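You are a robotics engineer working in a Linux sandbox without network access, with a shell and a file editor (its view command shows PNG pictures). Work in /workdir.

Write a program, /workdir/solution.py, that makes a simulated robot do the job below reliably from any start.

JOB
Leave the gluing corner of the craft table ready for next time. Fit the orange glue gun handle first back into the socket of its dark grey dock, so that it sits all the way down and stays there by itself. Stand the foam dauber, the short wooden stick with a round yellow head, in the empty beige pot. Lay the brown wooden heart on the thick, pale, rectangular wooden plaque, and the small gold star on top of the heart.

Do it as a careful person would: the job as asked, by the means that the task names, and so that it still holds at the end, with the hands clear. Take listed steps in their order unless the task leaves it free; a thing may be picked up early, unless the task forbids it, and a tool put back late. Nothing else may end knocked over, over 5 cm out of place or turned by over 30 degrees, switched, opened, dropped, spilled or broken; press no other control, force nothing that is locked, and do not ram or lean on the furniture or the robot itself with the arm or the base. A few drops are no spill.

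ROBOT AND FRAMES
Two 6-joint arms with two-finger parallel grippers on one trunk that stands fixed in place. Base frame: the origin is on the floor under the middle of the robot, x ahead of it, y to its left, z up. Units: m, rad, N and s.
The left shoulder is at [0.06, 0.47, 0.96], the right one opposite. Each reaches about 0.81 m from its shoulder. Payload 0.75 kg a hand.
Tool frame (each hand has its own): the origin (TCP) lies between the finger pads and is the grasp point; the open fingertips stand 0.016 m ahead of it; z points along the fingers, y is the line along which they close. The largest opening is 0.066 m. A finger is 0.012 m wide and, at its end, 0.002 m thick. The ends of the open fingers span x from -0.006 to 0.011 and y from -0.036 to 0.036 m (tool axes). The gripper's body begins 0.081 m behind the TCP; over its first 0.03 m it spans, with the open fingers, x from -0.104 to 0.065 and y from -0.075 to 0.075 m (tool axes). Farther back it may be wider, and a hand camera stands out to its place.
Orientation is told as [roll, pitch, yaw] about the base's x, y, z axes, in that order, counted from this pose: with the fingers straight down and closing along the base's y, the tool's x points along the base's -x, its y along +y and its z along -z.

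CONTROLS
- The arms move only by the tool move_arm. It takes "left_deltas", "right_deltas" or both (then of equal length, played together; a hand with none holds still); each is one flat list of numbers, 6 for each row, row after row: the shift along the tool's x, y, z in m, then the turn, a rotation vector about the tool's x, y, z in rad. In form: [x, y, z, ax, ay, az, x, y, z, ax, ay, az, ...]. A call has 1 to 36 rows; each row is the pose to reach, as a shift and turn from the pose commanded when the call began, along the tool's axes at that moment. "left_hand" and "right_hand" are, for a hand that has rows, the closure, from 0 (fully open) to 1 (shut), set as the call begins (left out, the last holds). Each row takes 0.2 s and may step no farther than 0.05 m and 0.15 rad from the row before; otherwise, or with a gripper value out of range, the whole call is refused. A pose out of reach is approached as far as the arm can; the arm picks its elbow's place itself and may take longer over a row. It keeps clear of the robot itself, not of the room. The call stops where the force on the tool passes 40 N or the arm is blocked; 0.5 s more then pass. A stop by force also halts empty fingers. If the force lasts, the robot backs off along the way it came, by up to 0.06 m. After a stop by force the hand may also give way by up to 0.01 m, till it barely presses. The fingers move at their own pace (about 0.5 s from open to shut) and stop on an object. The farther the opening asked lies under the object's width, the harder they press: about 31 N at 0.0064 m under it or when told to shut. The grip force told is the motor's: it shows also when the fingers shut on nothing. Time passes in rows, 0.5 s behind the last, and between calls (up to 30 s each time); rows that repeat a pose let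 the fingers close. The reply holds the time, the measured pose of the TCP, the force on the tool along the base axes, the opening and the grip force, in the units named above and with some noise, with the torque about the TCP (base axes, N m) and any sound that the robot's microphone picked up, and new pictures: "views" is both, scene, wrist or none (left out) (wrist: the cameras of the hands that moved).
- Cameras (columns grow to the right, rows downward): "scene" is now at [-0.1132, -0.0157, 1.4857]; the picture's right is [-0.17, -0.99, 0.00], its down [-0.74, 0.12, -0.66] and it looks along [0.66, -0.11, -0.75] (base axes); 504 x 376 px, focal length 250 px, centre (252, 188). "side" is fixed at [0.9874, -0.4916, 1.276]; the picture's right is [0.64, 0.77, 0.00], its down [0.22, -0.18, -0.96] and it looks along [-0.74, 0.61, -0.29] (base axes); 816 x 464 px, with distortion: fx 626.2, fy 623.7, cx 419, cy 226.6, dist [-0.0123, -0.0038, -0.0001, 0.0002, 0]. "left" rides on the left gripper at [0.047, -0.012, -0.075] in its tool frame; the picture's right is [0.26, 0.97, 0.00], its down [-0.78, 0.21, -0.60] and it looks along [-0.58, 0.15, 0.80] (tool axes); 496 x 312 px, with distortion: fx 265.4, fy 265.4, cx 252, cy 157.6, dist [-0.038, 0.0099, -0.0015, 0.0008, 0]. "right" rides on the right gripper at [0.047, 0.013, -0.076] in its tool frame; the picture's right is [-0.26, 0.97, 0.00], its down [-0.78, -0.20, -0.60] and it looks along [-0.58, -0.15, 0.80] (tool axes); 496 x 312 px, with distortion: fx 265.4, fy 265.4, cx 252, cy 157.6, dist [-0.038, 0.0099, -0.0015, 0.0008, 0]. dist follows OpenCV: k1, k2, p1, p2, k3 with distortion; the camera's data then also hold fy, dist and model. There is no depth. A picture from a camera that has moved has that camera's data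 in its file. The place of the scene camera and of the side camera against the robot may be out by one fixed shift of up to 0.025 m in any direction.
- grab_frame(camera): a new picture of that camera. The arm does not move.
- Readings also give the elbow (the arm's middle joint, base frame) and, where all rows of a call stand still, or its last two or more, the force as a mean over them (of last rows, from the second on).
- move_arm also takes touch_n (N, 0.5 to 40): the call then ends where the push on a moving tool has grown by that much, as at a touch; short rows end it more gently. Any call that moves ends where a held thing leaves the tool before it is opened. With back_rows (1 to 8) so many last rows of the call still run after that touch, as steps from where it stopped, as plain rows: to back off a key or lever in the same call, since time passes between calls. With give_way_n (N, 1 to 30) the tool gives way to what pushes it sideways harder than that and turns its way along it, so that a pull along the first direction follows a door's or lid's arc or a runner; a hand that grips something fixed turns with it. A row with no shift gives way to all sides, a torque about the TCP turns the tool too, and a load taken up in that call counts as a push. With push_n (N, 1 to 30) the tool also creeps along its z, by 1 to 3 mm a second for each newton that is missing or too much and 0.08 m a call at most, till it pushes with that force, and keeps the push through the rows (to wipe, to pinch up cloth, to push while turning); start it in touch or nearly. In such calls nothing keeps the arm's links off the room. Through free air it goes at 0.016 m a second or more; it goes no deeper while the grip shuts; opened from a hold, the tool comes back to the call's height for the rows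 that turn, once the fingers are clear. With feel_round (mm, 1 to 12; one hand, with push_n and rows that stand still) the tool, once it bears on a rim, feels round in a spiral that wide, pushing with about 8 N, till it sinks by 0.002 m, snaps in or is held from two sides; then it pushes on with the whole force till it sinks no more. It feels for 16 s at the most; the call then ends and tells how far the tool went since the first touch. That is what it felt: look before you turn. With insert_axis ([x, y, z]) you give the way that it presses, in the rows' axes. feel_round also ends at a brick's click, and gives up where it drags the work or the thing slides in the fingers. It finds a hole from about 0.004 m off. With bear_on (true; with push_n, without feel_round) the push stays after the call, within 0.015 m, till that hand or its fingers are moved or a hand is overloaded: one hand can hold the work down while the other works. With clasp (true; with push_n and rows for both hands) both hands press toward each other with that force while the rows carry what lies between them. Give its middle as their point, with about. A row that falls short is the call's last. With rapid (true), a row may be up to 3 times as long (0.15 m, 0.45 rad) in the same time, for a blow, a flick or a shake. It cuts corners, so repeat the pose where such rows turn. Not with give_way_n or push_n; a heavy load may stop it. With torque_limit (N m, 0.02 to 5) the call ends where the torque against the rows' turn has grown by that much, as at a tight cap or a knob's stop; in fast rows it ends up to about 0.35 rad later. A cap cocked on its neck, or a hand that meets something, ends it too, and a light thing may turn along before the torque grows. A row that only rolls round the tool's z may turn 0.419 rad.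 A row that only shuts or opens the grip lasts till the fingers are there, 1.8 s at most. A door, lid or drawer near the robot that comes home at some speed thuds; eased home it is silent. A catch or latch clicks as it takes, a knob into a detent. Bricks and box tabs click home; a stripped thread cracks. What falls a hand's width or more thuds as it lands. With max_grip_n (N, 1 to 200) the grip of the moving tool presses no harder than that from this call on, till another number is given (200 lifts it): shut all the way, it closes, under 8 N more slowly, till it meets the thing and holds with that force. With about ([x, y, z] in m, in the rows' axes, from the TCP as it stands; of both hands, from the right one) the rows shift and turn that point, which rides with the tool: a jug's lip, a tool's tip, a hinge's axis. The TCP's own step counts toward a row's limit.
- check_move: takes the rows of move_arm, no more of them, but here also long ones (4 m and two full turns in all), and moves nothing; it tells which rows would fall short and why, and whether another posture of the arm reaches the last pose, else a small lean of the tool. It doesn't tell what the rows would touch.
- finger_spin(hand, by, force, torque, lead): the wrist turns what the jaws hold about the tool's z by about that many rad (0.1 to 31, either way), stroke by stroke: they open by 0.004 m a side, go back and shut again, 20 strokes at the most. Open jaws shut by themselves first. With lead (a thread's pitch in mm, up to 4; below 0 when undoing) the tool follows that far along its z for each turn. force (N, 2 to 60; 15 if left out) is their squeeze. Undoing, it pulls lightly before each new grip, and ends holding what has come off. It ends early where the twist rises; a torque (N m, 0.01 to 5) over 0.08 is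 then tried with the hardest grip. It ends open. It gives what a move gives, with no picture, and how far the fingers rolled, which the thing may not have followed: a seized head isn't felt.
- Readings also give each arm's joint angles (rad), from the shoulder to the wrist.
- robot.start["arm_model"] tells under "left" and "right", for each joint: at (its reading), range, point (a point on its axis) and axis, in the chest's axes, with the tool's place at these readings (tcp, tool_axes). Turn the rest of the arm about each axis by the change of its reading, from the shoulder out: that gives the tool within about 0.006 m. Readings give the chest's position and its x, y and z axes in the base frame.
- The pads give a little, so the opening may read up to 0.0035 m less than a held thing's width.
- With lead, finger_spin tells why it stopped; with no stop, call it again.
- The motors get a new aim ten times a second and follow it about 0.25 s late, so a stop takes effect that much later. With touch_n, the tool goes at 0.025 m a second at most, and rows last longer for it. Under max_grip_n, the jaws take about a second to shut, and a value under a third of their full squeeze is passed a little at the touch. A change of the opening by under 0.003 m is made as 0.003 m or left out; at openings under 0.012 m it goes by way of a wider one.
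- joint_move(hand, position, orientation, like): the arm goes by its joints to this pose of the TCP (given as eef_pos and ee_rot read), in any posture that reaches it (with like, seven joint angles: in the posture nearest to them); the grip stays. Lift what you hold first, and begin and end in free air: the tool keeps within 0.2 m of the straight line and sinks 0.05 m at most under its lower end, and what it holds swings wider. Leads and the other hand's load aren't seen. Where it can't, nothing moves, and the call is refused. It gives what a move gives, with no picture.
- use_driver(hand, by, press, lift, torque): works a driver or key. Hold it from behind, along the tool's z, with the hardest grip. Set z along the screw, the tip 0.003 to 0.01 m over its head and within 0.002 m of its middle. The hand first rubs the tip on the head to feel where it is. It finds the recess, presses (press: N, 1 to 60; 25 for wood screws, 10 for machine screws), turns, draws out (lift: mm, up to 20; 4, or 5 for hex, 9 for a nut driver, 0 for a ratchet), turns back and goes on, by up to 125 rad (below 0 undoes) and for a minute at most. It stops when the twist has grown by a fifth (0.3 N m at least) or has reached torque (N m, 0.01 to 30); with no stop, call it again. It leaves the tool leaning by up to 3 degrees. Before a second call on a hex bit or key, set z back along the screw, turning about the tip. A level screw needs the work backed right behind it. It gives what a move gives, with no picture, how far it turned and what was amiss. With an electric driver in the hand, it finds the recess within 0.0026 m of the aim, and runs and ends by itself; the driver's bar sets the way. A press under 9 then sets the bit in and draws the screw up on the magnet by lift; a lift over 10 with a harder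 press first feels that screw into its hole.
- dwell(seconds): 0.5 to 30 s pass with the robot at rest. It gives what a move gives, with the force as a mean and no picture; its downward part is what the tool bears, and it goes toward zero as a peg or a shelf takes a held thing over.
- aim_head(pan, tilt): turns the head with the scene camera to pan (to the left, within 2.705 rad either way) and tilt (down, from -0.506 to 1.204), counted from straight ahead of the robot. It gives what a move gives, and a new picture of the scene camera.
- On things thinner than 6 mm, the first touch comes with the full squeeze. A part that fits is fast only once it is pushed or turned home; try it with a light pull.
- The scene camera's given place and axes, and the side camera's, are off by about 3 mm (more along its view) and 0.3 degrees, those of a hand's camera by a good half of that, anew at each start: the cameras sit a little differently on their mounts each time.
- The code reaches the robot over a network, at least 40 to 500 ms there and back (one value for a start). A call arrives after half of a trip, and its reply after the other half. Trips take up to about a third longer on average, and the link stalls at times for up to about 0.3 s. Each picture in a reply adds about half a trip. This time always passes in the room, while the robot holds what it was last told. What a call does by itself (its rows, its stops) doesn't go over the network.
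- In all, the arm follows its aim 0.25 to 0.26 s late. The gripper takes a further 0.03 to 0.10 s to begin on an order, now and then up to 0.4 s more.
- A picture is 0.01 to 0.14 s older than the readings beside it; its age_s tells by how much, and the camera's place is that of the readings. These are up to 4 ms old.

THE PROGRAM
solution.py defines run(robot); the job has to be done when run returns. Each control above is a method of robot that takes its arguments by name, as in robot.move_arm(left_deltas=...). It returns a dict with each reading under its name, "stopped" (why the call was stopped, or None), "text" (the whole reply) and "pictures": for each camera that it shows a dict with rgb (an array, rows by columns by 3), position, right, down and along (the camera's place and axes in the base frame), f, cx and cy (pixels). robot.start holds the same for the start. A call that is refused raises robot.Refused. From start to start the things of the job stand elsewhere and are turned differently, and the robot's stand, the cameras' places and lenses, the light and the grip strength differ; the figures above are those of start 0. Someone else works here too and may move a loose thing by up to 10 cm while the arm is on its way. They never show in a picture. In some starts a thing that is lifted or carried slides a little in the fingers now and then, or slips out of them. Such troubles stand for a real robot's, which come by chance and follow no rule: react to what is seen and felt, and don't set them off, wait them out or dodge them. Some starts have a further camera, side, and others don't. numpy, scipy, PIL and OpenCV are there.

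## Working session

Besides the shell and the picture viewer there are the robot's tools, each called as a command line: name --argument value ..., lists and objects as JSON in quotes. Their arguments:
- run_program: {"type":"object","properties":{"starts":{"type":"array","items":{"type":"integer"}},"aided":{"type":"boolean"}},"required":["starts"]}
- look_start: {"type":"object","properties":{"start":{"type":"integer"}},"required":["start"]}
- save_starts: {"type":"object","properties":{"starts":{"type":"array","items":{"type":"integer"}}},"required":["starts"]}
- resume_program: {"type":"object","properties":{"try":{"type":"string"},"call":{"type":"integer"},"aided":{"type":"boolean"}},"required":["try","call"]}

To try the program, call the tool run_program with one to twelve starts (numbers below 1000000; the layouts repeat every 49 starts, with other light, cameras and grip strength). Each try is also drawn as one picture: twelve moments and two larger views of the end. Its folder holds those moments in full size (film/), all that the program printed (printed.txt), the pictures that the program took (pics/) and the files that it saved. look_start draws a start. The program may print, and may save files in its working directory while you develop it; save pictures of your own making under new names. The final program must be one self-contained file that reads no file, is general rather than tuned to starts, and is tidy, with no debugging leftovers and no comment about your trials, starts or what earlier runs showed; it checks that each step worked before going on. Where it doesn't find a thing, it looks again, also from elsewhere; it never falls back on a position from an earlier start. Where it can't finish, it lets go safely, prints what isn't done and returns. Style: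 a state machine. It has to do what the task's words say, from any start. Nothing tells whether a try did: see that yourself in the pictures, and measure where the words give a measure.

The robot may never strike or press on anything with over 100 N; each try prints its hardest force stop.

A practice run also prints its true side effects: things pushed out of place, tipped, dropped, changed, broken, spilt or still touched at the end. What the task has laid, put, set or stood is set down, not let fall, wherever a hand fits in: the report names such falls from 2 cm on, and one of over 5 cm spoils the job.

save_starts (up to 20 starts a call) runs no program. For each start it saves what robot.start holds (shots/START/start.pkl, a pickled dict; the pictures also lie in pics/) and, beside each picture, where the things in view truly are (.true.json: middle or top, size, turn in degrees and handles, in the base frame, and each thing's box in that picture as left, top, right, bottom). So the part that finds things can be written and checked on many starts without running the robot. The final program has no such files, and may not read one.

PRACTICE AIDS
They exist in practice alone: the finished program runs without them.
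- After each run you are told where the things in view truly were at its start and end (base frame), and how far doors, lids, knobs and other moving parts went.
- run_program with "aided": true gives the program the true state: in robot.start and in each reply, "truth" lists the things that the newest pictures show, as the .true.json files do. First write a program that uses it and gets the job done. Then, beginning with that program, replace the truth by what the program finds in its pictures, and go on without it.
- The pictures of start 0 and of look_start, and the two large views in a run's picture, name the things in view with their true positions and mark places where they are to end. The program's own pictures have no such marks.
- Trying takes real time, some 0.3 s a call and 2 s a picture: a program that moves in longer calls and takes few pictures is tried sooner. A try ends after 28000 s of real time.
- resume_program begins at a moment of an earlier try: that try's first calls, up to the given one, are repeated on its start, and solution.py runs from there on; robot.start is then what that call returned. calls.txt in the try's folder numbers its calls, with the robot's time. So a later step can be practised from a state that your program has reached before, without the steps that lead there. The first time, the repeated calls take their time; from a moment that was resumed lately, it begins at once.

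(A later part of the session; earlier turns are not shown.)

run_program --starts '[2,3,4,5]' --aided true

```text
start 2: the program ran to its end; ended at 354 s after 150 calls; force stops 0; side effects: none; picture: runs/013_start2/film.png
truly, at the start (base frame, m): glue gun middle [0.57, -0.054, 0.928], turned 180.0 degrees; glue dock top [0.62, 0.1, 0.876], turned -90.0 degrees; foam dauber middle [0.32, 0.143, 0.91], turned -100.0 degrees; stir stick pot middle [0.389, 0.129, 0.9], turned -88.0 degrees; wooden heart middle [0.398, 0.021, 0.865], turned 50.0 degrees; pine plaque middle [0.452, -0.122, 0.867], turned 174.0 degrees; star charm middle [0.513, -0.026, 0.862], turned -19.0 degrees; gold foil seal middle [0.36, 0.27, 0.874], turned 180.0 degrees; gold foil seal middle [0.42, 0.27, 0.874], turned 180.0 degrees; foil seal rack middle [0.42, 0.27, 0.867], turned 180.0 degrees; glue gun trigger middle [0.57, -0.028, 0.938], turned to -0.0 degrees (shut 0.0, open 15.0); gold foil seal middle [0.48, 0.27, 0.874], turned 180.0 degrees; glue gun dock power switch middle [0.56, 0.141, 0.879], slid to 0.0 (shut 0.0, open 0.012); glue gun dock middle [0.58, 0.1, 0.881], turned -90.0 degrees; seal embosser lever middle [0.39, 0.515, 0.993], turned to -0.0 degrees (shut 0.0, open 55.0)
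truly, at the end (base frame, m): glue gun middle [0.338, -0.048, 0.928], turned -122.0 degrees; glue dock top [0.62, 0.1, 0.876], turned -90.0 degrees; foam dauber middle [0.39, 0.13, 0.914], turned -104.0 degrees; stir stick pot middle [0.389, 0.129, 0.9], turned -88.0 degrees; wooden heart middle [0.398, 0.021, 0.865], turned 50.0 degrees; pine plaque middle [0.452, -0.122, 0.867], turned 174.0 degrees; star charm middle [0.513, -0.026, 0.862], turned -19.0 degrees; seal embosser lever middle [0.39, 0.515, 0.993], turned to -0.0 degrees (shut 0.0, open 55.0); seal embosser middle [0.39, 0.47, 0.888], turned 0.0 degrees; gold foil seal middle [0.36, 0.27, 0.874], turned 180.0 degrees; gold foil seal middle [0.42, 0.27, 0.874], turned 180.0 degrees; foil seal rack middle [0.42, 0.27, 0.867], turned 180.0 degrees; gold foil seal middle [0.48, 0.27, 0.874], turned 180.0 degrees
truly, parts that move: glue gun trigger turns from 0 (shut) to 15 (open) degrees: -0 at the start, -0 to -0 on the way, -0 at the end; glue gun dock power switch slides from 0 (shut) to 12 (open) mm: 0 at the start, 0 to 0 on the way, 0 at the end; seal embosser lever turns from 0 (shut) to 55 (open) degrees: -0 at the start, -0 to -0 on the way, -0 at the end
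Not done: the glue gun in its dock; the heart on the plaque; the star on the heart.
calls 150 real 508s

start 3: the program ran to its end; ended at 399 s after 164 calls; force stops 0; side effects: none; picture: runs/013_start3/film.png
truly, at the start (base frame, m): glue gun middle [0.507, -0.229, 0.928], turned 135.0 degrees; glue dock top [0.651, -0.156, 0.876], turned -135.0 degrees; foam dauber middle [0.52, -0.027, 0.91], turned -110.0 degrees; stir stick pot middle [0.503, 0.076, 0.9], turned -76.0 degrees; wooden heart middle [0.399, -0.049, 0.865], turned -9.0 degrees; pine plaque middle [0.304, -0.16, 0.867], turned -118.0 degrees; star charm middle [0.427, -0.234, 0.862], turned -36.0 degrees; glue gun trigger middle [0.525, -0.21, 0.938], turned to -0.0 degrees (shut 0.0, open 15.0); gold foil seal middle [0.587, 0.148, 0.874], turned 135.0 degrees; gold foil seal middle [0.629, 0.106, 0.874], turned 135.0 degrees; foil seal rack middle [0.629, 0.106, 0.867], turned 135.0 degrees
truly, at the end (base frame, m): glue gun middle [0.645, -0.15, 0.944], turned -132.0 degrees; glue dock top [0.651, -0.156, 0.876], turned -135.0 degrees; foam dauber middle [0.504, 0.076, 0.914], turned -79.0 degrees; stir stick pot middle [0.503, 0.076, 0.9], turned -76.0 degrees; wooden heart middle [0.301, -0.156, 0.879], turned -8.0 degrees; pine plaque middle [0.302, -0.158, 0.867], turned -118.0 degrees; star charm middle [0.302, -0.156, 0.886], turned -21.0 degrees
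truly, parts that move: glue gun trigger turns from 0 (shut) to 15 (open) degrees: -0 at the start, -0 to -0 on the way, -0 at the end; glue gun dock power switch slides from 0 (shut) to 12 (open) mm: 0 at the start, 0 to 0 on the way, 0 at the end; seal embosser lever turns from 0 (shut) to 55 (open) degrees: -0 at the start, -0 to -0 on the way, -0 at the end
The gluing corner is ready.
calls 164 real 553s

start 4: the program ran to its end; ended at 742 s after 301 calls; force stops 0; side effects: none; picture: runs/013_start4/film.png
truly, at the start (base frame, m): glue gun middle [0.57, -0.004, 0.928], turned 180.0 degrees; glue dock top [0.62, 0.15, 0.876], turned -90.0 degrees; foam dauber middle [0.438, 0.142, 0.91], turned -55.0 degrees; stir stick pot middle [0.329, 0.206, 0.9], turned -109.0 degrees; wooden heart middle [0.359, 0.053, 0.865], turned -123.0 degrees; pine plaque middle [0.369, -0.091, 0.867], turned -52.0 degrees; star charm middle [0.505, 0.018, 0.862], turned 149.0 degrees; gold foil seal middle [0.36, 0.32, 0.874], turned 180.0 degrees; gold foil seal middle [0.42, 0.32, 0.874], turned 180.0 degrees; foil seal rack middle [0.42, 0.32, 0.867], turned 180.0 degrees; gold foil seal middle [0.48, 0.32, 0.874], turned 180.0 degrees; glue gun trigger middle [0.57, 0.022, 0.938], turned to -0.0 degrees (shut 0.0, open 15.0); glue gun dock power switch middle [0.56, 0.191, 0.879], slid to 0.0 (shut 0.0, open 0.012); glue gun dock middle [0.58, 0.15, 0.881], turned -90.0 degrees; seal embosser lever middle [0.39, 0.565, 0.993], turned to -0.0 degrees (shut 0.0, open 55.0); seal embosser middle [0.39, 0.52, 0.888], turned 0.0 degrees
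truly, at the end (base frame, m): glue gun middle [0.615, 0.148, 0.944], turned -91.0 degrees; glue dock top [0.62, 0.15, 0.876], turned -90.0 degrees; foam dauber middle [0.33, 0.204, 0.914], turned -54.0 degrees; stir stick pot middle [0.329, 0.206, 0.9], turned -109.0 degrees; wooden heart middle [0.369, -0.089, 0.879], turned -162.0 degrees; pine plaque middle [0.37, -0.092, 0.867], turned -52.0 degrees; star charm middle [0.42, 0.087, 0.872], turned 14.0 degrees; seal embosser lever middle [0.39, 0.565, 0.993], turned to -0.0 degrees (shut 0.0, open 55.0); seal embosser middle [0.39, 0.52, 0.888], turned 0.0 degrees; gold foil seal middle [0.36, 0.32, 0.874], turned 180.0 degrees; gold foil seal middle [0.42, 0.32, 0.874], turned 180.0 degrees; foil seal rack middle [0.42, 0.32, 0.867], turned 180.0 degrees; gold foil seal middle [0.48, 0.32, 0.874], turned 180.0 degrees
truly, parts that move: glue gun trigger turns from 0 (shut) to 15 (open) degrees: -0 at the start, -0 to -0 on the way, -0 at the end; glue gun dock power switch slides from 0 (shut) to 12 (open) mm: 0 at the start, 0 to 0 on the way, 0 at the end; seal embosser lever turns from 0 (shut) to 55 (open) degrees: -0 at the start, -0 to -0 on the way, -0 at the end; roller embosser crank turns from 0 (shut) to 360 (open) degrees: 0 at the start, 0 to 0 on the way, 0 at the end
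solution.py:632: RuntimeWarning: Mean of empty slice.
  return maps.ravel()[(layers * self.size[1] + row) * self.size[0] + column].mean(1)
  ret = um.true_divide(
LOWER: the left arm was stopped: stopped in row 5 (left hand): the held thing left the tool; the commanded pose is now the measured one
GRIP: the fingers have shut to 0.000 m, which does not fit the star
CARRY: the left arm was stopped: stopped in row 13 (left hand): the held thing left the tool; the commanded pose is now the measured one
GRIP: the fingers have shut to 0.003 m, which does not fit the star
GRIP: the fingers have shut to 0.002 m, which does not fit the star
GRIP: the fingers have shut to 0.003 m, which does not fit the star
GRIP: the fingers have shut to 0.003 m, which does not fit the star
Not done: the star on the heart.
calls 301 real 892s

start 5: the program ran to its end; ended at 376 s after 167 calls; force stops 6, the hardest at 40 N; side effects: none; picture: runs/013_start5/film.png
truly, at the start (base frame, m): glue gun middle [0.57, -0.053, 0.928], turned -180.0 degrees; glue dock top [0.62, 0.1, 0.876], turned -90.0 degrees; foam dauber middle [0.42, 0.099, 0.91], turned -10.0 degrees; stir stick pot middle [0.338, 0.164, 0.9], turned -68.0 degrees; wooden heart middle [0.405, -0.01, 0.865], turned 84.0 degrees; pine plaque middle [0.423, -0.132, 0.867], turned -21.0 degrees; star charm middle [0.509, -0.11, 0.862], turned 162.0 degrees; gold foil seal middle [0.36, 0.27, 0.874], turned -180.0 degrees; gold foil seal middle [0.42, 0.27, 0.874], turned -180.0 degrees; foil seal rack middle [0.42, 0.27, 0.867], turned -180.0 degrees; gold foil seal middle [0.48, 0.27, 0.874], turned -180.0 degrees; glue gun dock power switch middle [0.56, 0.141, 0.879], slid to 0.0 (shut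 0.0, open 0.012); glue gun trigger middle [0.57, -0.027, 0.938], turned to -0.0 degrees (shut 0.0, open 15.0); glue gun dock middle [0.58, 0.1, 0.881], turned -90.0 degrees; seal embosser lever middle [0.39, 0.515, 0.993], turned to -0.0 degrees (shut 0.0, open 55.0); seal embosser middle [0.39, 0.47, 0.888], turned 0.0 degrees
truly, at the end (base frame, m): glue gun middle [0.338, -0.053, 0.928], turned -122.0 degrees; glue dock top [0.62, 0.1, 0.876], turned -90.0 degrees; foam dauber middle [0.337, 0.163, 0.914], turned -11.0 degrees; stir stick pot middle [0.338, 0.164, 0.9], turned -68.0 degrees; wooden heart middle [0.405, -0.01, 0.865], turned 84.0 degrees; pine plaque middle [0.423, -0.13, 0.867], turned -21.0 degrees; star charm middle [0.509, -0.11, 0.862], turned 162.0 degrees; seal embosser lever middle [0.39, 0.515, 0.993], turned to -0.0 degrees (shut 0.0, open 55.0); seal embosser middle [0.39, 0.47, 0.888], turned 0.0 degrees; gold foil seal middle [0.36, 0.27, 0.874], turned -180.0 degrees; gold foil seal middle [0.42, 0.27, 0.874], turned -180.0 degrees; foil seal rack middle [0.42, 0.27, 0.867], turned -180.0 degrees; gold foil seal middle [0.48, 0.27, 0.874], turned -180.0 degrees
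truly, parts that move: glue gun dock power switch slides from 0 (shut) to 12 (open) mm: 0 at the start, 0 to 0 on the way, 0 at the end; glue gun trigger turns from 0 (shut) to 15 (open) degrees: -0 at the start, -0 to -0 on the way, -0 at the end; seal embosser lever turns from 0 (shut) to 55 (open) degrees: -0 at the start, -0 to -0 on the way, -0 at the end
solution.py:632: RuntimeWarning: Mean of empty slice.
  return maps.ravel()[(layers * self.size[1] + row) * self.size[0] + column].mean(1)
  ret = um.true_divide(
LOWER: the right arm was stopped: stopped in row 5 (right hand): the force on the tool passed its limit at 40 N (the readings are from after the stop); the commanded pose is now the measured one
LOWER: the right arm was stopped: stopped in row 5 (right hand): the force on the tool passed its limit at 40 N (the readings are from after the stop); the commanded pose is now the measured one
LOWER: the right arm was stopped: stopped in row 4 (right hand): the force on the tool passed its limit at 40 N (the readings are from after the stop); the commanded pose is now the measured one
LOWER: the right arm was stopped: stopped in row 4 (right hand): the force on the tool passed its limit at 40 N (the readings are from after the stop); the commanded pose is now the measured one
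LOWER: the right arm was stopped: stopped in row 5 (right hand): the force on the tool passed its limit at 40 N (the readings are from after the stop); the commanded pose is now the measured one
LOWER: the right arm was stopped: stopped in row 4 (right hand): the force on the tool passed its limit at 40 N (the readings are from after the stop); the commanded pose is now the measured one
Not done: the glue gun in its dock; the heart on the plaque; the star on the heart.
calls 167 real 544s
```

```bash
cd /workdir; ls; ls runs 2>/dev/null | tail; cat dev/lg.sh; wc -l src/*
```

```text
dev
pics
runs
shots
solution.py
src
start0
011_start1
011_start7
012_start2
012_start3
012_start4
012_start5
013_start2
013_start3
013_start4
013_start5
#!/bin/bash
# lg.sh RUN from to [keep-regex]
awk -v a=$2 -v b=$3 '{n=$1+0; if (n>0) cur=n; if (cur>=a && cur<=b) print}' /workdir/runs/$1*/log.txt | python -c "
import sys,re
keep='${4:-^$}'
for l in sys.stdin:
    l=re.sub(r' \|([a-z]{3})(\??)[^|\n]*?(?= \||$)',lambda m:m.group(0) if re.search(keep,m.group(1)) else '',l.rstrip())
    print(re.sub(r' +',' ',l)[:200])"
  198 src/p1_geometry.py
  294 src/p2_shapes.py
  197 src/p3_pictures.py
  448 src/p4_world.py
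  241 src/p5_planning.py
  129 src/p6_motion.py
  352 src/p7_job.py
 1859 total
```

```bash
cd /workdir; cat src/p1_geometry* src/p2_shapes*
```

```text
"""Tidies the gluing corner: gun into its dock, dauber into its pot, heart on the plaque, star on the heart.

The things are found by matching their known shapes to the edges and colours in the pictures.
One Kalman filter holds their poses together with the errors of the arms and cameras.
A state machine (class Job) takes the steps in order and checks each by touch and by sight.
"""
import copy
import enum
import itertools
import math
from collections import Counter, namedtuple

import cv2
import numpy as np
from numpy.linalg import inv, norm
from scipy.spatial import ConvexHull, cKDTree
from scipy.spatial.transform import Rotation

# ---------------------------------------------------------------------------------- geometry

X, Y, Z = np.eye(3)
DEG = math.pi / 180
TABLE = 0.86                                # height of the craft table
WORK_AREA = ((0.24, -0.38), (0.76, 0.38))   # the part of it that lies before the robot
SIDES = ('left', 'right')
OTHER = {'left': 'right', 'right': 'left'}


def unit(v):
    return v / np.maximum(norm(v, axis=-1, keepdims=True), 1e-12)


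def turn(vector):
    """The pose that turns by a rotation vector."""
    T = np.eye(4)
    T[:3, :3] = cv2.Rodrigues(np.array(vector, float))[0]
    return T


def shift(vector):
    T = np.eye(4)
    T[:3, 3] = vector
    return T


def apply(T, points):
    return np.asarray(points) @ T[:3, :3].T + T[:3, 3]


def nudge(T, step):
    """T shifted by step[:3] and turned about its own origin by step[3:], in its parent's axes."""
    out = turn(step[3:]) @ T
    out[:3, 3] = T[:3, 3] + step[:3]
    return out


def difference(A, B):
    """The step that nudges pose B into pose A."""
    R = A[:3, :3] @ B[:3, :3].T
    axis = np.array([R[2, 1] - R[1, 2], R[0, 2] - R[2, 0], R[1, 0] - R[0, 1]]) / 2
    sine = norm(axis)
    angle = math.atan2(sine, (np.trace(R) - 1) / 2)
    return np.concatenate([A[:3, 3] - B[:3, 3], axis * angle / max(sine, 1e-12)])


def cheaper(*options):
    """Of several pairs of cost and choice, the first with the lowest cost."""
    return min(options, key=lambda option: option[0])


def grid(low, high, step):
    """Points at height zero that cover a rectangle."""
    xs, ys = (np.arange(a, b + 1e-9, step) for a, b in zip(low, high))
    return np.array([(x, y, 0.0) for x in xs for y in ys])


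def corners(low, high):
    return np.array(list(itertools.product(*zip(low, high))), float)


def circle(axis, count):
    """Unit vectors spread round an axis."""
    u = X if abs(axis[2]) > 0.9 else Z
    angles = (np.arange(count) + 0.5) * 2 * math.pi / count
    return np.outer(np.cos(angles), u) + np.outer(np.sin(angles), np.cross(axis, u))


class Solids:
    """A union of convex bodies, each given by its corners."""

    def __init__(self, bodies, spacing=0.008):
        planes = [np.unique(ConvexHull(body).equations.round(7), axis=0) for body in bodies]
        self.first = np.cumsum([0] + [len(p) for p in planes[:-1]])
        self.normals, self.offsets = np.hsplit(np.concatenate(planes), [3])
        self.frames = [self._frame(body, p, spacing) for body, p in zip(bodies, planes)]
        self.points = np.concatenate(self.frames)
        self.corners = np.concatenate(bodies)

    @staticmethod
    def _frame(body, planes, spacing):
        """Points along the edges of one body."""
        on_plane = np.abs(body @ planes[:, :3].T + planes[:, 3]) < 1e-6
        points = [body]
        for i, j in itertools.combinations(range(len(body)), 2):
            if (on_plane[i] & on_plane[j]).sum() >= 2:
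                points.append(np.linspace(body[i], body[j], int(norm(body[i] - body[j]) / spacing) + 2)[1:-1])
        return np.concatenate(points)

    def gaps(self, points):
        """How far each of the points stays outside, at least; negative inside."""
        return np.maximum.reduceat(self.normals @ points.T + self.offsets, self.first).min(0)

    def gap(self, points):
        return self.gaps(points).min() if len(points) else 1.0

    def hides(self, eye, points, margin=-0.0008):
        """Which of the points lie behind a body, grown by the margin, as seen from the eye."""
        length = norm(eye - points, axis=1)
        rate = self.normals @ unit(eye - points).T
        cut = -(self.normals @ points.T + self.offsets - margin) / np.where(abs(rate) < 1e-9, 1e-9, rate)
        enter = np.maximum.reduceat(np.where(rate <= -1e-9, cut, 0.002), self.first)
        leave = np.minimum.reduceat(np.where(rate > -1e-9, cut, length), self.first)
        return (np.maximum(enter, 0.002) < leave).any(0)


# ---------------------------------------------------------------------------------- the arms

SHOULDER = {'left': np.array([0.06, 0.47, 0.96]), 'right': np.array([0.06, -0.47, 0.96])}
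UPPER_ARM, FOREARM, HAND = np.array([0.0595, 0, 0.3]), 0.3, 0.1997
FINGERS_DOWN = turn(math.pi * Y)
OPEN = 0.066
PARKED = np.array([0, -0.28, 1.40, 0, 2.02, 0])

UPPER_ARM_BODY = Solids([corners((-0.035, -0.045, 0.05), (0.035, 0.045, 0.3)),
                         corners((-0.035, -0.05, 0.26), (0.09, 0.05, 0.335))], 0.03)
FOREARM_BODY = Solids([corners((-0.03, -0.045, -0.03), (0.03, 0.045, 0.19)),
                       corners((-0.035, -0.04, 0.19), (0.035, 0.04, 0.325))], 0.03)
HAND_BODY = Solids([corners((-0.030, -0.076, -0.098), (0.036, 0.076, -0.068)),
                    corners((-0.106, -0.030, -0.137), (-0.030, 0.030, -0.086)),
                    corners((0.036, -0.027, -0.097), (0.067, 0.027, -0.068)),
                    corners((-0.036, -0.036, -0.225), (0.036, 0.036, -0.098))], 0.015)
FINGER_TIP = np.array([(0.0083, 0, 0.016), (-0.0017, 0, 0.016)])
FINGER_ROOT = np.array([(0.0244, 0, -0.042), (-0.0225, 0, -0.042)])
FINGER_FACE = np.vstack([np.linspace(*FINGER_TIP, 20), *np.linspace(FINGER_TIP, FINGER_ROOT, 60)])
FINGER_BODY = Solids([np.vstack([FINGER_TIP, FINGER_TIP + 0.0025 * Y, FINGER_ROOT + 0.0058 * Y,
                                 [(0.0198, 0.0272, -0.042), (-0.0170, 0.0272, -0.042)]]),
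                      corners((-0.026, 0.0058, -0.070), (0.026, 0.028, -0.042)),
                      corners((0.026, 0.0058, -0.070), (0.034, 0.022, -0.052))], 0.004)


def link_poses(side, q):
    """The poses of upper arm, forearm and tool at the joint angles q."""
    upper = shift(SHOULDER[side]) @ turn(q[0] * Z) @ turn(q[1] * Y)
    fore = upper @ shift(UPPER_ARM) @ turn(q[2] * Y)
    tool = fore @ shift(FOREARM * Z) @ turn(q[3] * Z) @ turn(q[4] * Y) @ turn(q[5] * Z) @ shift(HAND * Z)
    return upper, fore, tool


def tool_pose(side, q):
    return link_poses(side, q)[2]


def joint_angles(side, T):
    """The joint angles, elbow up, for one tool pose or an array of them."""
    wrist = T[..., :3, 3] - HAND * T[..., :3, 2] - SHOULDER[side]
    upper, offset = norm(UPPER_ARM), math.atan2(UPPER_ARM[0], UPPER_ARM[2])
    bend = np.arccos(np.clip(((wrist ** 2).sum(-1) - upper ** 2 - FOREARM ** 2) / (2 * upper * FOREARM), -1, 1))
    waist = np.arctan2(wrist[..., 1], wrist[..., 0])
    lean = (np.arctan2(norm(wrist[..., :2], axis=-1), wrist[..., 2])
            - np.arctan2(FOREARM * np.sin(bend), upper + FOREARM * np.cos(bend)))
    cw, sw, cp, sp = (f(a)[..., None] for a in (waist, lean + bend) for f in (np.cos, np.sin))
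    ahead, across = cw * T[..., 0, :3] + sw * T[..., 1, :3], cw * T[..., 1, :3] - sw * T[..., 0, :3]
    below, along = cp * ahead - sp * T[..., 2, :3], sp * ahead + cp * T[..., 2, :3]
    return np.stack([waist, lean - offset, bend + offset, np.arctan2(across[..., 2], below[..., 2]),
                     np.arccos(np.clip(along[..., 2], -1, 1)), np.arctan2(along[..., 1], -along[..., 0])], -1)


def strain(side, T, slack=0.0):
    """The cost of tool poses for the arm; infinite near the limits of its joints, less so with slack (rad)."""
    q = joint_angles(side, T)
    low = np.array([-1.9, -1.0, 0.70, -2.2, 0.40, -2.78]) - slack
    high = np.array([1.9, 1.08, 2.40, 2.2, 2.03, 2.78]) + slack
    near = np.maximum(np.maximum(low + 0.3 - q, q - high + 0.3), 0) / 0.3
    return np.where(((q >= low) & (q <= high)).all(-1), near ** 2 @ [1, 1, 2, 1, 1, 1], np.inf)


def finger_poses(tool, opening):
    """The poses of both fingers; the second is the mirror image of the first."""
    return [tool @ np.diag([1, sign, 1, 1]) @ shift(opening / 2 * Y) for sign in (1, -1)]


def arm_parts(side, q, opening):
    """Pairs of body and pose that make up an arm, the fingers last."""
    upper, fore, tool = link_poses(side, q)
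    return [(UPPER_ARM_BODY, upper), (FOREARM_BODY, fore), (HAND_BODY, tool),
            *((FINGER_BODY, T) for T in finger_poses(tool, opening))]


# ---------------------------------------------------------------------------------- the things

# Ranges of log brightness, log red/green and log green/blue, each against the table's colour.
COLOURS = {
    'orange': ((-0.85, 0.15), (0.16, 0.95), (0.14, 0.90)),
    'black': ((-2.50, -0.75), (-0.25, 0.35), (-0.45, 0.20)),
    'grey': ((-1.50, -0.12), (-0.22, 0.14), (-0.45, 0.02)),
    'yellow': ((-0.80, 0.20), (-0.10, 0.40), (0.33, 1.40)),
    'gold': ((-0.80, 0.25), (-0.10, 0.50), (0.23, 1.40)),
    'beige': ((-0.90, 0.10), (0.02, 0.45), (0.05, 0.58)),
    'shade': ((-2.20, -0.35), (0.02, 0.45), (-0.08, 0.45)),
    'brown': ((-0.95, -0.08), (0.15, 0.65), (-0.08, 0.30)),
    'plain': ((-1.60, 0.30), (-0.25, 0.65), (-0.45, 0.16)),
    'pale': ((-0.25, 0.20), (-0.06, 0.10), (-0.10, 0.14)),
}
SMOOTH, CREASE, TUBE = range(3)


class Shape:
    """A thing's bodies, sample points on its edges, and spots of known colour.

    An edge sample has a direction, the normals of the two faces that meet there and a radius of rounding.
    """

    def __init__(self, symmetry=1):
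        self.symmetry = symmetry
        self.rests = [np.eye(4)]
        self._bodies, self._edges, self._spots = [], [], []

    def line(self, a, b, normal1, normal2, count, radius=0.0, kind=CREASE):
        for u in (np.arange(count) + 0.5) / max(count, 1):
            self._edges.append(np.r_[a + (b - a) * u, unit(b - a), normal1, normal2, radius, kind])

    def ring(self, centre, axis, size, count, radius=0.0, kind=SMOOTH, facing=1):
        for out in circle(axis, count):
            self._edges.append(np.r_[centre + (size - radius) * out - radius * axis, np.cross(axis, out),
                                     axis, facing * out, radius, kind])

    def box(self, low, high, counts=(0, 0, 0), radius=0.0, kind=SMOOTH):
        low, high = np.array(low), np.array(high)
        self._bodies.append(corners(low + 0.2 * radius, high - 0.2 * radius))
        half = np.diag((high - low) / 2 - radius)
        for k, a, b in itertools.product(range(3), (-1, 1), (-1, 1)):
            u, v = a * half[k - 1], b * half[k - 2]
            middle = (low + high) / 2 + u + v
            self.line(middle - half[k], middle + half[k], unit(u), unit(v), counts[k], radius, kind)

    def rod(self, a, b, size, count=0, rim=(0, 0), radius=0.001):
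        a, b = np.array(a), np.array(b)
        axis = unit(b - a)
        self._bodies.append(np.vstack([end + size * circle(axis, 12) for end in (a, b)]))
        for sign, end, samples in zip((-1, 1), (a, b), rim):
            self.line(a, b, sign * axis, 0 * axis, count, size, TUBE)
            self.ring(end, sign * axis, size, samples, radius)

    def outline(self, points, top, spacing, bottom=None):
        """The upper, and maybe the lower, edges of a wall that runs anticlockwise through the points."""
        for a, b in zip(points, np.roll(points, -1, 0)):
            out, count = np.cross(unit(b - a), Z), math.ceil(norm(b - a) / spacing)
            self.line(a + top * Z, b + top * Z, Z, out, count)
            if bottom is not None:
                self.line(a + bottom * Z, b + bottom * Z, -Z, out, count, kind=SMOOTH)

    def slab(self, points, top):
        self._bodies.append(np.vstack([points, points + top * Z]))

    def spots(self, colour, points, depth=0.0):
        """Points that show in this colour; they lie up to depth under the surface."""
        self._spots += [np.r_[point, depth, list(COLOURS).index(colour)] for point in points]

    def finish(self):
        edges, spots = np.array(self._edges), np.array(self._spots)
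        self.point, self.along, self.normal1, self.normal2 = np.hsplit(edges[:, :12], 4)
        self.radius, self.kind = edges[:, 12], edges[:, 13]
        self.spot, self.spot_depth, self.spot_colour = spots[:, :3], spots[:, 3], spots[:, 4].astype(int)
        self.solids = Solids(self._bodies)
        self.height = self.solids.corners[:, 2].max()
        self.extent = norm(self.solids.points[:, :2], axis=1).max()
        return self

    def contour(self, eye):
        """The points and directions of the edges that face the eye."""
        sight = unit(eye - self.point)
        a, b = (self.normal1 * sight).sum(1), (self.normal2 * sight).sum(1)
        tube, crease = self.kind == TUBE, (self.kind == CREASE) & (a > 0) & (b > 0)
        between, out = unit(self.normal1 + self.normal2), unit(np.cross(self.along, sight))
        out *= np.sign((np.where(tube[:, None], self.along, out) * between).sum(1))[:, None]
        points = self.point + self.radius[:, None] * np.where(crease[:, None], between, out)
        shown = tube | crease | (a * b < 0)
        return points[shown], self.along[shown]


def rectangle(x0, x1, half_width):
    return np.array([(x0, -half_width, 0), (x1, -half_width, 0), (x1, half_width, 0), (x0, half_width, 0)])


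BARREL_HEIGHT, BARREL_RADIUS = 0.1186, 0.0188
SOCKET_FLOOR, SOCKET_RIM = 0.016, 0.042
POT_FLOOR, POT_RIM = 0.004, 0.080
HEART_TOP, PLAQUE_TOP, STAR_TOP = 0.010, 0.014, 0.004
HALF_HEART = np.array([(0, -34.4, 0), (35.9, 4.2, 0), (37.4, 8, 0), (38.3, 12.5, 0), (37.6, 16.8, 0), (30.6, 29.6, 0),
                       (26.2, 33.1, 0), (21, 34.6, 0), (15.5, 33.3, 0), (0, 23, 0)]) / 1000


def gun_shape():
    """Origin under the middle of the foot, x toward the nozzle."""
    shape, z = Shape(), BARREL_HEIGHT
    shape.box((-0.025, -0.015, 0), (0.025, 0.015, 0.030), (8, 6, 4), 0.003)
    shape.box((-0.0186, -0.0128, 0.028), (0.0168, 0.0128, z), (0, 0, 12), 0.007)
    shape.rod((-0.0398, 0, z), (0.0703, 0, z), BARREL_RADIUS, 16, (24, 24), 0.003)
    shape.box((0.027, -0.006, 0.060), (0.036, 0.006, 0.100))
    shape.rod((0.070, 0, z - 0.003), (0.084, 0, z - 0.003), 0.011)
    shape.rod((0.084, 0, z - 0.004), (0.098, 0, z - 0.004), 0.006)
    shape.rod((-0.085, 0, z), (-0.040, 0, z), 0.0055)
    on_axis = np.linspace((-0.03, 0, z), (0.06, 0, z), 12)
    shape.spots('orange', on_axis + 0.011 * np.tile(circle(X, 4), (3, 1)), 0.035)
    shape.spots('orange', [(0, 0, h) for h in np.linspace(0.045, 0.09, 4)], 0.03)
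    shape.spots('black', [(x, y, 0.015) for x in (-0.017, 0, 0.017) for y in (-0.007, 0.007)], 0.025)
    shape.rests += [shift(0.015 * Z) @ turn(sign * 88 * DEG * X) for sign in (1, -1)]
    return shape.finish()


def dock_shape():
    """Origin on the table under the middle of the socket, x toward the drip pad."""
    shape = Shape()
    shape.box((-0.0615, -0.0603, 0), (0.1403, 0.0603, 0.0115), (20, 12, 0), 0.003)
    shape.box((-0.0322, -0.0218, 0.004), (0.0322, 0.0218, SOCKET_RIM), (8, 6, 4), 0.003)
    shape.box((0.045, -0.053, 0.010), (0.075, -0.030, 0.026))
    shape.outline(rectangle(-0.0295, 0.0295, 0.019)[::-1], SOCKET_RIM, 0.007)
    shape.outline(rectangle(0.067, 0.130, 0.030), 0.015, 0.008)
    shape.spots('orange', grid((0.08, -0.018), (0.12, 0.018), 0.018) + 0.015 * Z)
    shape.spots('grey', [(x, y, 0.013) for x in (-0.05, -0.01, 0.03, 0.09, 0.125) for y in (-0.046, 0.046)])
    shape.spots('black', [(x, 0, SOCKET_RIM) for x in (-0.015, 0, 0.015)])
    return shape.finish()


def dauber_shape():
    shape = Shape(symmetry=0)
    shape.rod((0, 0, 0), (0, 0, 0.0214), 0.0177, 4, (24, 24), 0.002)
    shape.rod((0, 0, 0.0214), (0, 0, 0.100), 0.0076, 16, (0, 12))
    shape.spots('yellow', 0.011 * circle(Z, 8) + 0.011 * Z, 0.022)
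    shape.spots('beige', [h * Z for h in np.linspace(0.04, 0.094, 6)], 0.025)
    shape.rests.append(shift(0.0177 * Z) @ turn(97 * DEG * Y))
    return shape.finish()


def pot_shape():
    shape = Shape(symmetry=0)
    shape.rod((0, 0, 0), (0, 0, POT_RIM), 0.0274, 10, (0, 24))
    shape.ring(0 * Z, -Z, 0.0259, 24, 0.001)
    shape.ring(POT_RIM * Z, Z, 0.0243, 32, kind=CREASE, facing=-1)
    shape.spots('shade', 0.013 * circle(Z, 6) + POT_RIM * Z)
    shape.spots('beige', np.vstack([0.022 * circle(Z, 8) + h * Z for h in (0.015, 0.035)]), 0.012)
    return shape.finish()


def heart_shape():
    """The y axis points from the tip to the notch."""
    shape = Shape()
    shape.outline(np.vstack([HALF_HEART, HALF_HEART[-2:0:-1] * (-1, 1, 1)]), HEART_TOP, 0.005, bottom=0)
    for half in (HALF_HEART, HALF_HEART * (-1, 1, 1)):
        shape.slab(half, HEART_TOP)
        shape.spots('brown', 0.7 * np.vstack([half[[1, 4, 6]], np.linspace(half[0], half[1], 4)[:3]]) + HEART_TOP * Z)
    return shape.finish()


def plaque_shape():
    shape = Shape(symmetry=2)
    shape.box((-0.0546, -0.0422, 0), (0.0546, 0.0422, PLAQUE_TOP), (16, 12, 0), 0.001, CREASE)
    shape.spots('pale', grid((-0.045, -0.03), (0.045, 0.03), 0.03) + PLAQUE_TOP * Z)
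    return shape.finish()


def star_shape():
    """One of the five tips points along y."""
    shape = Shape(symmetry=5)
    angles = np.radians(90 + 36 * np.arange(10))
    points = np.c_[np.cos(angles), np.sin(angles), 0 * angles] * np.tile([0.0192, 0.0087], 5)[:, None]
    shape.outline(points, STAR_TOP, 0.005, bottom=0)
    for k in range(0, 10, 2):
        shape.slab(np.array([points[k - 1], points[k], points[k + 1], -0.3 * points[k]]), STAR_TOP)
    shape.spots('gold', np.vstack([0.35 * points[::2], 0 * Z]) + STAR_TOP * Z)
    shape.spots('plain', 2.3 * points[1::2] + STAR_TOP * Z)
    return shape.finish()


SHAPES = {'dock': dock_shape(), 'gun': gun_shape(), 'heart': heart_shape(), 'pot': pot_shape(),
          'dauber': dauber_shape(), 'plaque': plaque_shape(), 'star': star_shape()}

# A step puts a thing on a support, with its origin at seat in the support's frame. On its way there it
# passes a rim of that height over the seat, and it counts as done within play of the seat.
Step = namedtuple('Step', 'thing support seat rim play words')
STEPS = (
    Step('gun', 'dock', SOCKET_FLOOR * Z, SOCKET_RIM - SOCKET_FLOOR, 0.008, 'the glue gun in its dock'),
    Step('dauber', 'pot', POT_FLOOR * Z, POT_RIM - POT_FLOOR, 0.018, 'the foam dauber in the pot'),
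    Step('heart', 'plaque', PLAQUE_TOP * Z, 0.0, 0.014, 'the heart on the plaque'),
    Step('star', 'heart', HEART_TOP * Z + 0.002 * Y, 0.0, 0.011, 'the star on the heart'),
)
HOVER = 0.026   # how far over the rim a thing arrives
CONTAINER = {step.thing: step.support for step in STEPS if step.rim}
# What else than the table a thing may be found on, and how high.
BEARERS = {'gun': [('dock', SOCKET_FLOOR), ('dock', 0.012)],
           'dauber': [('pot', POT_FLOOR), ('dock', 0.012)],
           'heart': [('plaque', PLAQUE_TOP), ('dock', 0.012)],
           'star': [('heart', HEART_TOP), ('plaque', PLAQUE_TOP), ('dock', 0.012)]}

# The table's fittings, in the dock's frame: the corner of its top, the racks with cards and seals,
# and the spaces of the tall tools and of the dock's cord.
CORNER = Solids([corners((-0.14, -0.21, -1), (0.32, 0.30, 1))], 1.0)
RACKS = [corners((-0.3, -0.2, -0.1), (0.045, -0.075, 0.016)), corners((0.11, -0.195, -0.1), (0.29, -0.145, 0.016))]
FITTINGS = Solids(RACKS + [corners((-0.6, -1.0, -0.1), (0.36, -0.33, 0.25)),
                           corners((-0.5, -0.1, -0.1), (-0.08, 0.1, 0.11))], 1.0)

# ---------------------------------------------------------------------------------- grasps

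# Tool poses in a thing's frame, their costs, and the shifts from which the fingers slide in level;
# the openings to come and to go with; the range of widths that a good hold reads; and the squeeze.
Grasps = namedtuple('Grasps', 'poses costs entries opening release widths force')
PAD = np.array([0.003, 0, 0.004])


def pinch(heading, tilt, flip):
    """The tool pointing down, its tip swung by tilt toward the heading, and maybe turned half round."""
    return turn(heading * Z) @ turn(-tilt * Y) @ FINGERS_DOWN @ turn(flip * math.pi * Z)


def flat_pinch(point, heading, tilt, flip, thickness):
    """A pinch of a flat thing, and how far its fingers reach back and ahead of the point within that thickness.

    The lowest corners of the fingertips are at the height of the point.
    """
    tool = pinch(heading, tilt, flip)
    face = apply(tool, FINGER_FACE)
    lowest = face[:, 2].min()
    along = face[face[:, 2] < lowest + thickness] @ (math.cos(heading), math.sin(heading), 0)
    return shift(point - lowest * Z) @ tool, along.min(), along.max()


def gun_grasps():
    """Across the barrel, with the shut fingers clear of handle and trigger."""
    keep_off = Solids([SHAPES['gun'].solids.frames[k] for k in (1, 3)], 1.0)
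    for x, pitch, roll, flip in itertools.product(np.arange(-0.03, 0.061, 0.01), range(-70, 71, 10),
                                                  range(-72, 73, 12), (0, 1)):
        tool = shift((x, 0, BARREL_HEIGHT)) @ turn(roll * DEG * X) @ pinch(0, pitch * DEG, flip) @ shift(-PAD + 0.002 * Z)
        if all(keep_off.gap(apply(T, FINGER_FACE)) > 0 for T in finger_poses(tool, 2 * BARREL_RADIUS)):
            yield tool, ((x - 0.01) / 0.03) ** 2 + (pitch / 55) ** 2 + min((roll / 30) ** 2, 3) + 0.3 * flip, 0 * X


def dauber_grasps():
    """Across the stick near its end."""
    for heading, tilt, flip in itertools.product(range(0, 360, 15), (0, 10, 20, 30, 40, 50, 60, 70, 80), (0, 1)):
        yield (shift(0.088 * Z) @ pinch(heading * DEG, tilt * DEG, flip) @ shift(-PAD - 0.002 * Z),
               ((tilt - 10) / 35) ** 2 + 0.6 * flip, 0 * X)


def heart_grasps():
    """The heart is as wide as the fingers open. They take the slim wedge between a lobe and the side opposite."""
    for sign, tilt, flip in itertools.product((1, -1), range(-35, 46, 5), (0, 1)):
        heading, middle = (90 + 35 * sign) * DEG, (0.0078 * sign, 0.0039, 0.0015)
        tool, _, ahead = flat_pinch(middle, heading, tilt * DEG, flip, 0.008)
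        inward, leftward, _ = turn(heading * Z)[:3, :3].T
        yield (shift(-ahead * inward) @ tool, ((tilt - 10) / 22) ** 2 + 0.5 * flip,
               -0.022 * inward + 0.002 * sign * leftward)


def star_grasps():
    """Between one tip and the two opposite."""
    for tip, tilt, flip in itertools.product(range(10), range(-40, 41, 5), (0, 1)):
        tool, back, ahead = flat_pinch(0.0015 * Y * (-1) ** tip, 0, tilt * DEG, flip, 0.003)
        yield turn(tip * 36 * DEG * Z) @ shift(-(back + ahead) / 2 * X) @ tool, (tilt / 15) ** 2 + 0.5 * flip, 0 * X


def entry_pose(name, thing, tool):
    """The pose at which the open fingers come down beside a thing, to hold it with the tool at the given pose."""
    grasps, grasp = GRASPS[name], inv(thing) @ tool
    nearest = norm(grasps.poses[:, :3, :3] - grasp[:3, :3], axis=(1, 2)).argmin()
    return shift(thing[:3, :3] @ grasps.entries[nearest]) @ tool


def grasp_set(name, candidates, opening, *rest):
    """Those of the candidates in which the open hand is clear of the thing itself."""
    points = SHAPES[name].solids.points
    kept = [(tool, cost, entry) for tool, cost, entry in candidates
            if HAND_BODY.gap(apply(inv(tool), points)) > 0.007
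            and all(FINGER_BODY.gap(apply(inv(T), points - entry)) > 0.0025 for T in finger_poses(tool, opening))]
    return Grasps(*(np.array(column) for column in zip(*kept)), opening, *rest)


GRASPS = {'gun': grasp_set('gun', gun_grasps(), OPEN, OPEN, (0.028, 0.044), 200),
          'dauber': grasp_set('dauber', dauber_grasps(), 0.058, 0.034, (0.008, 0.020), 200),
          'heart': grasp_set('heart', heart_grasps(), OPEN, OPEN, (0.050, 0.067), 20),
          'star': grasp_set('star', star_grasps(), 0.054, 0.044, (0.022, 0.037), 200)}
```

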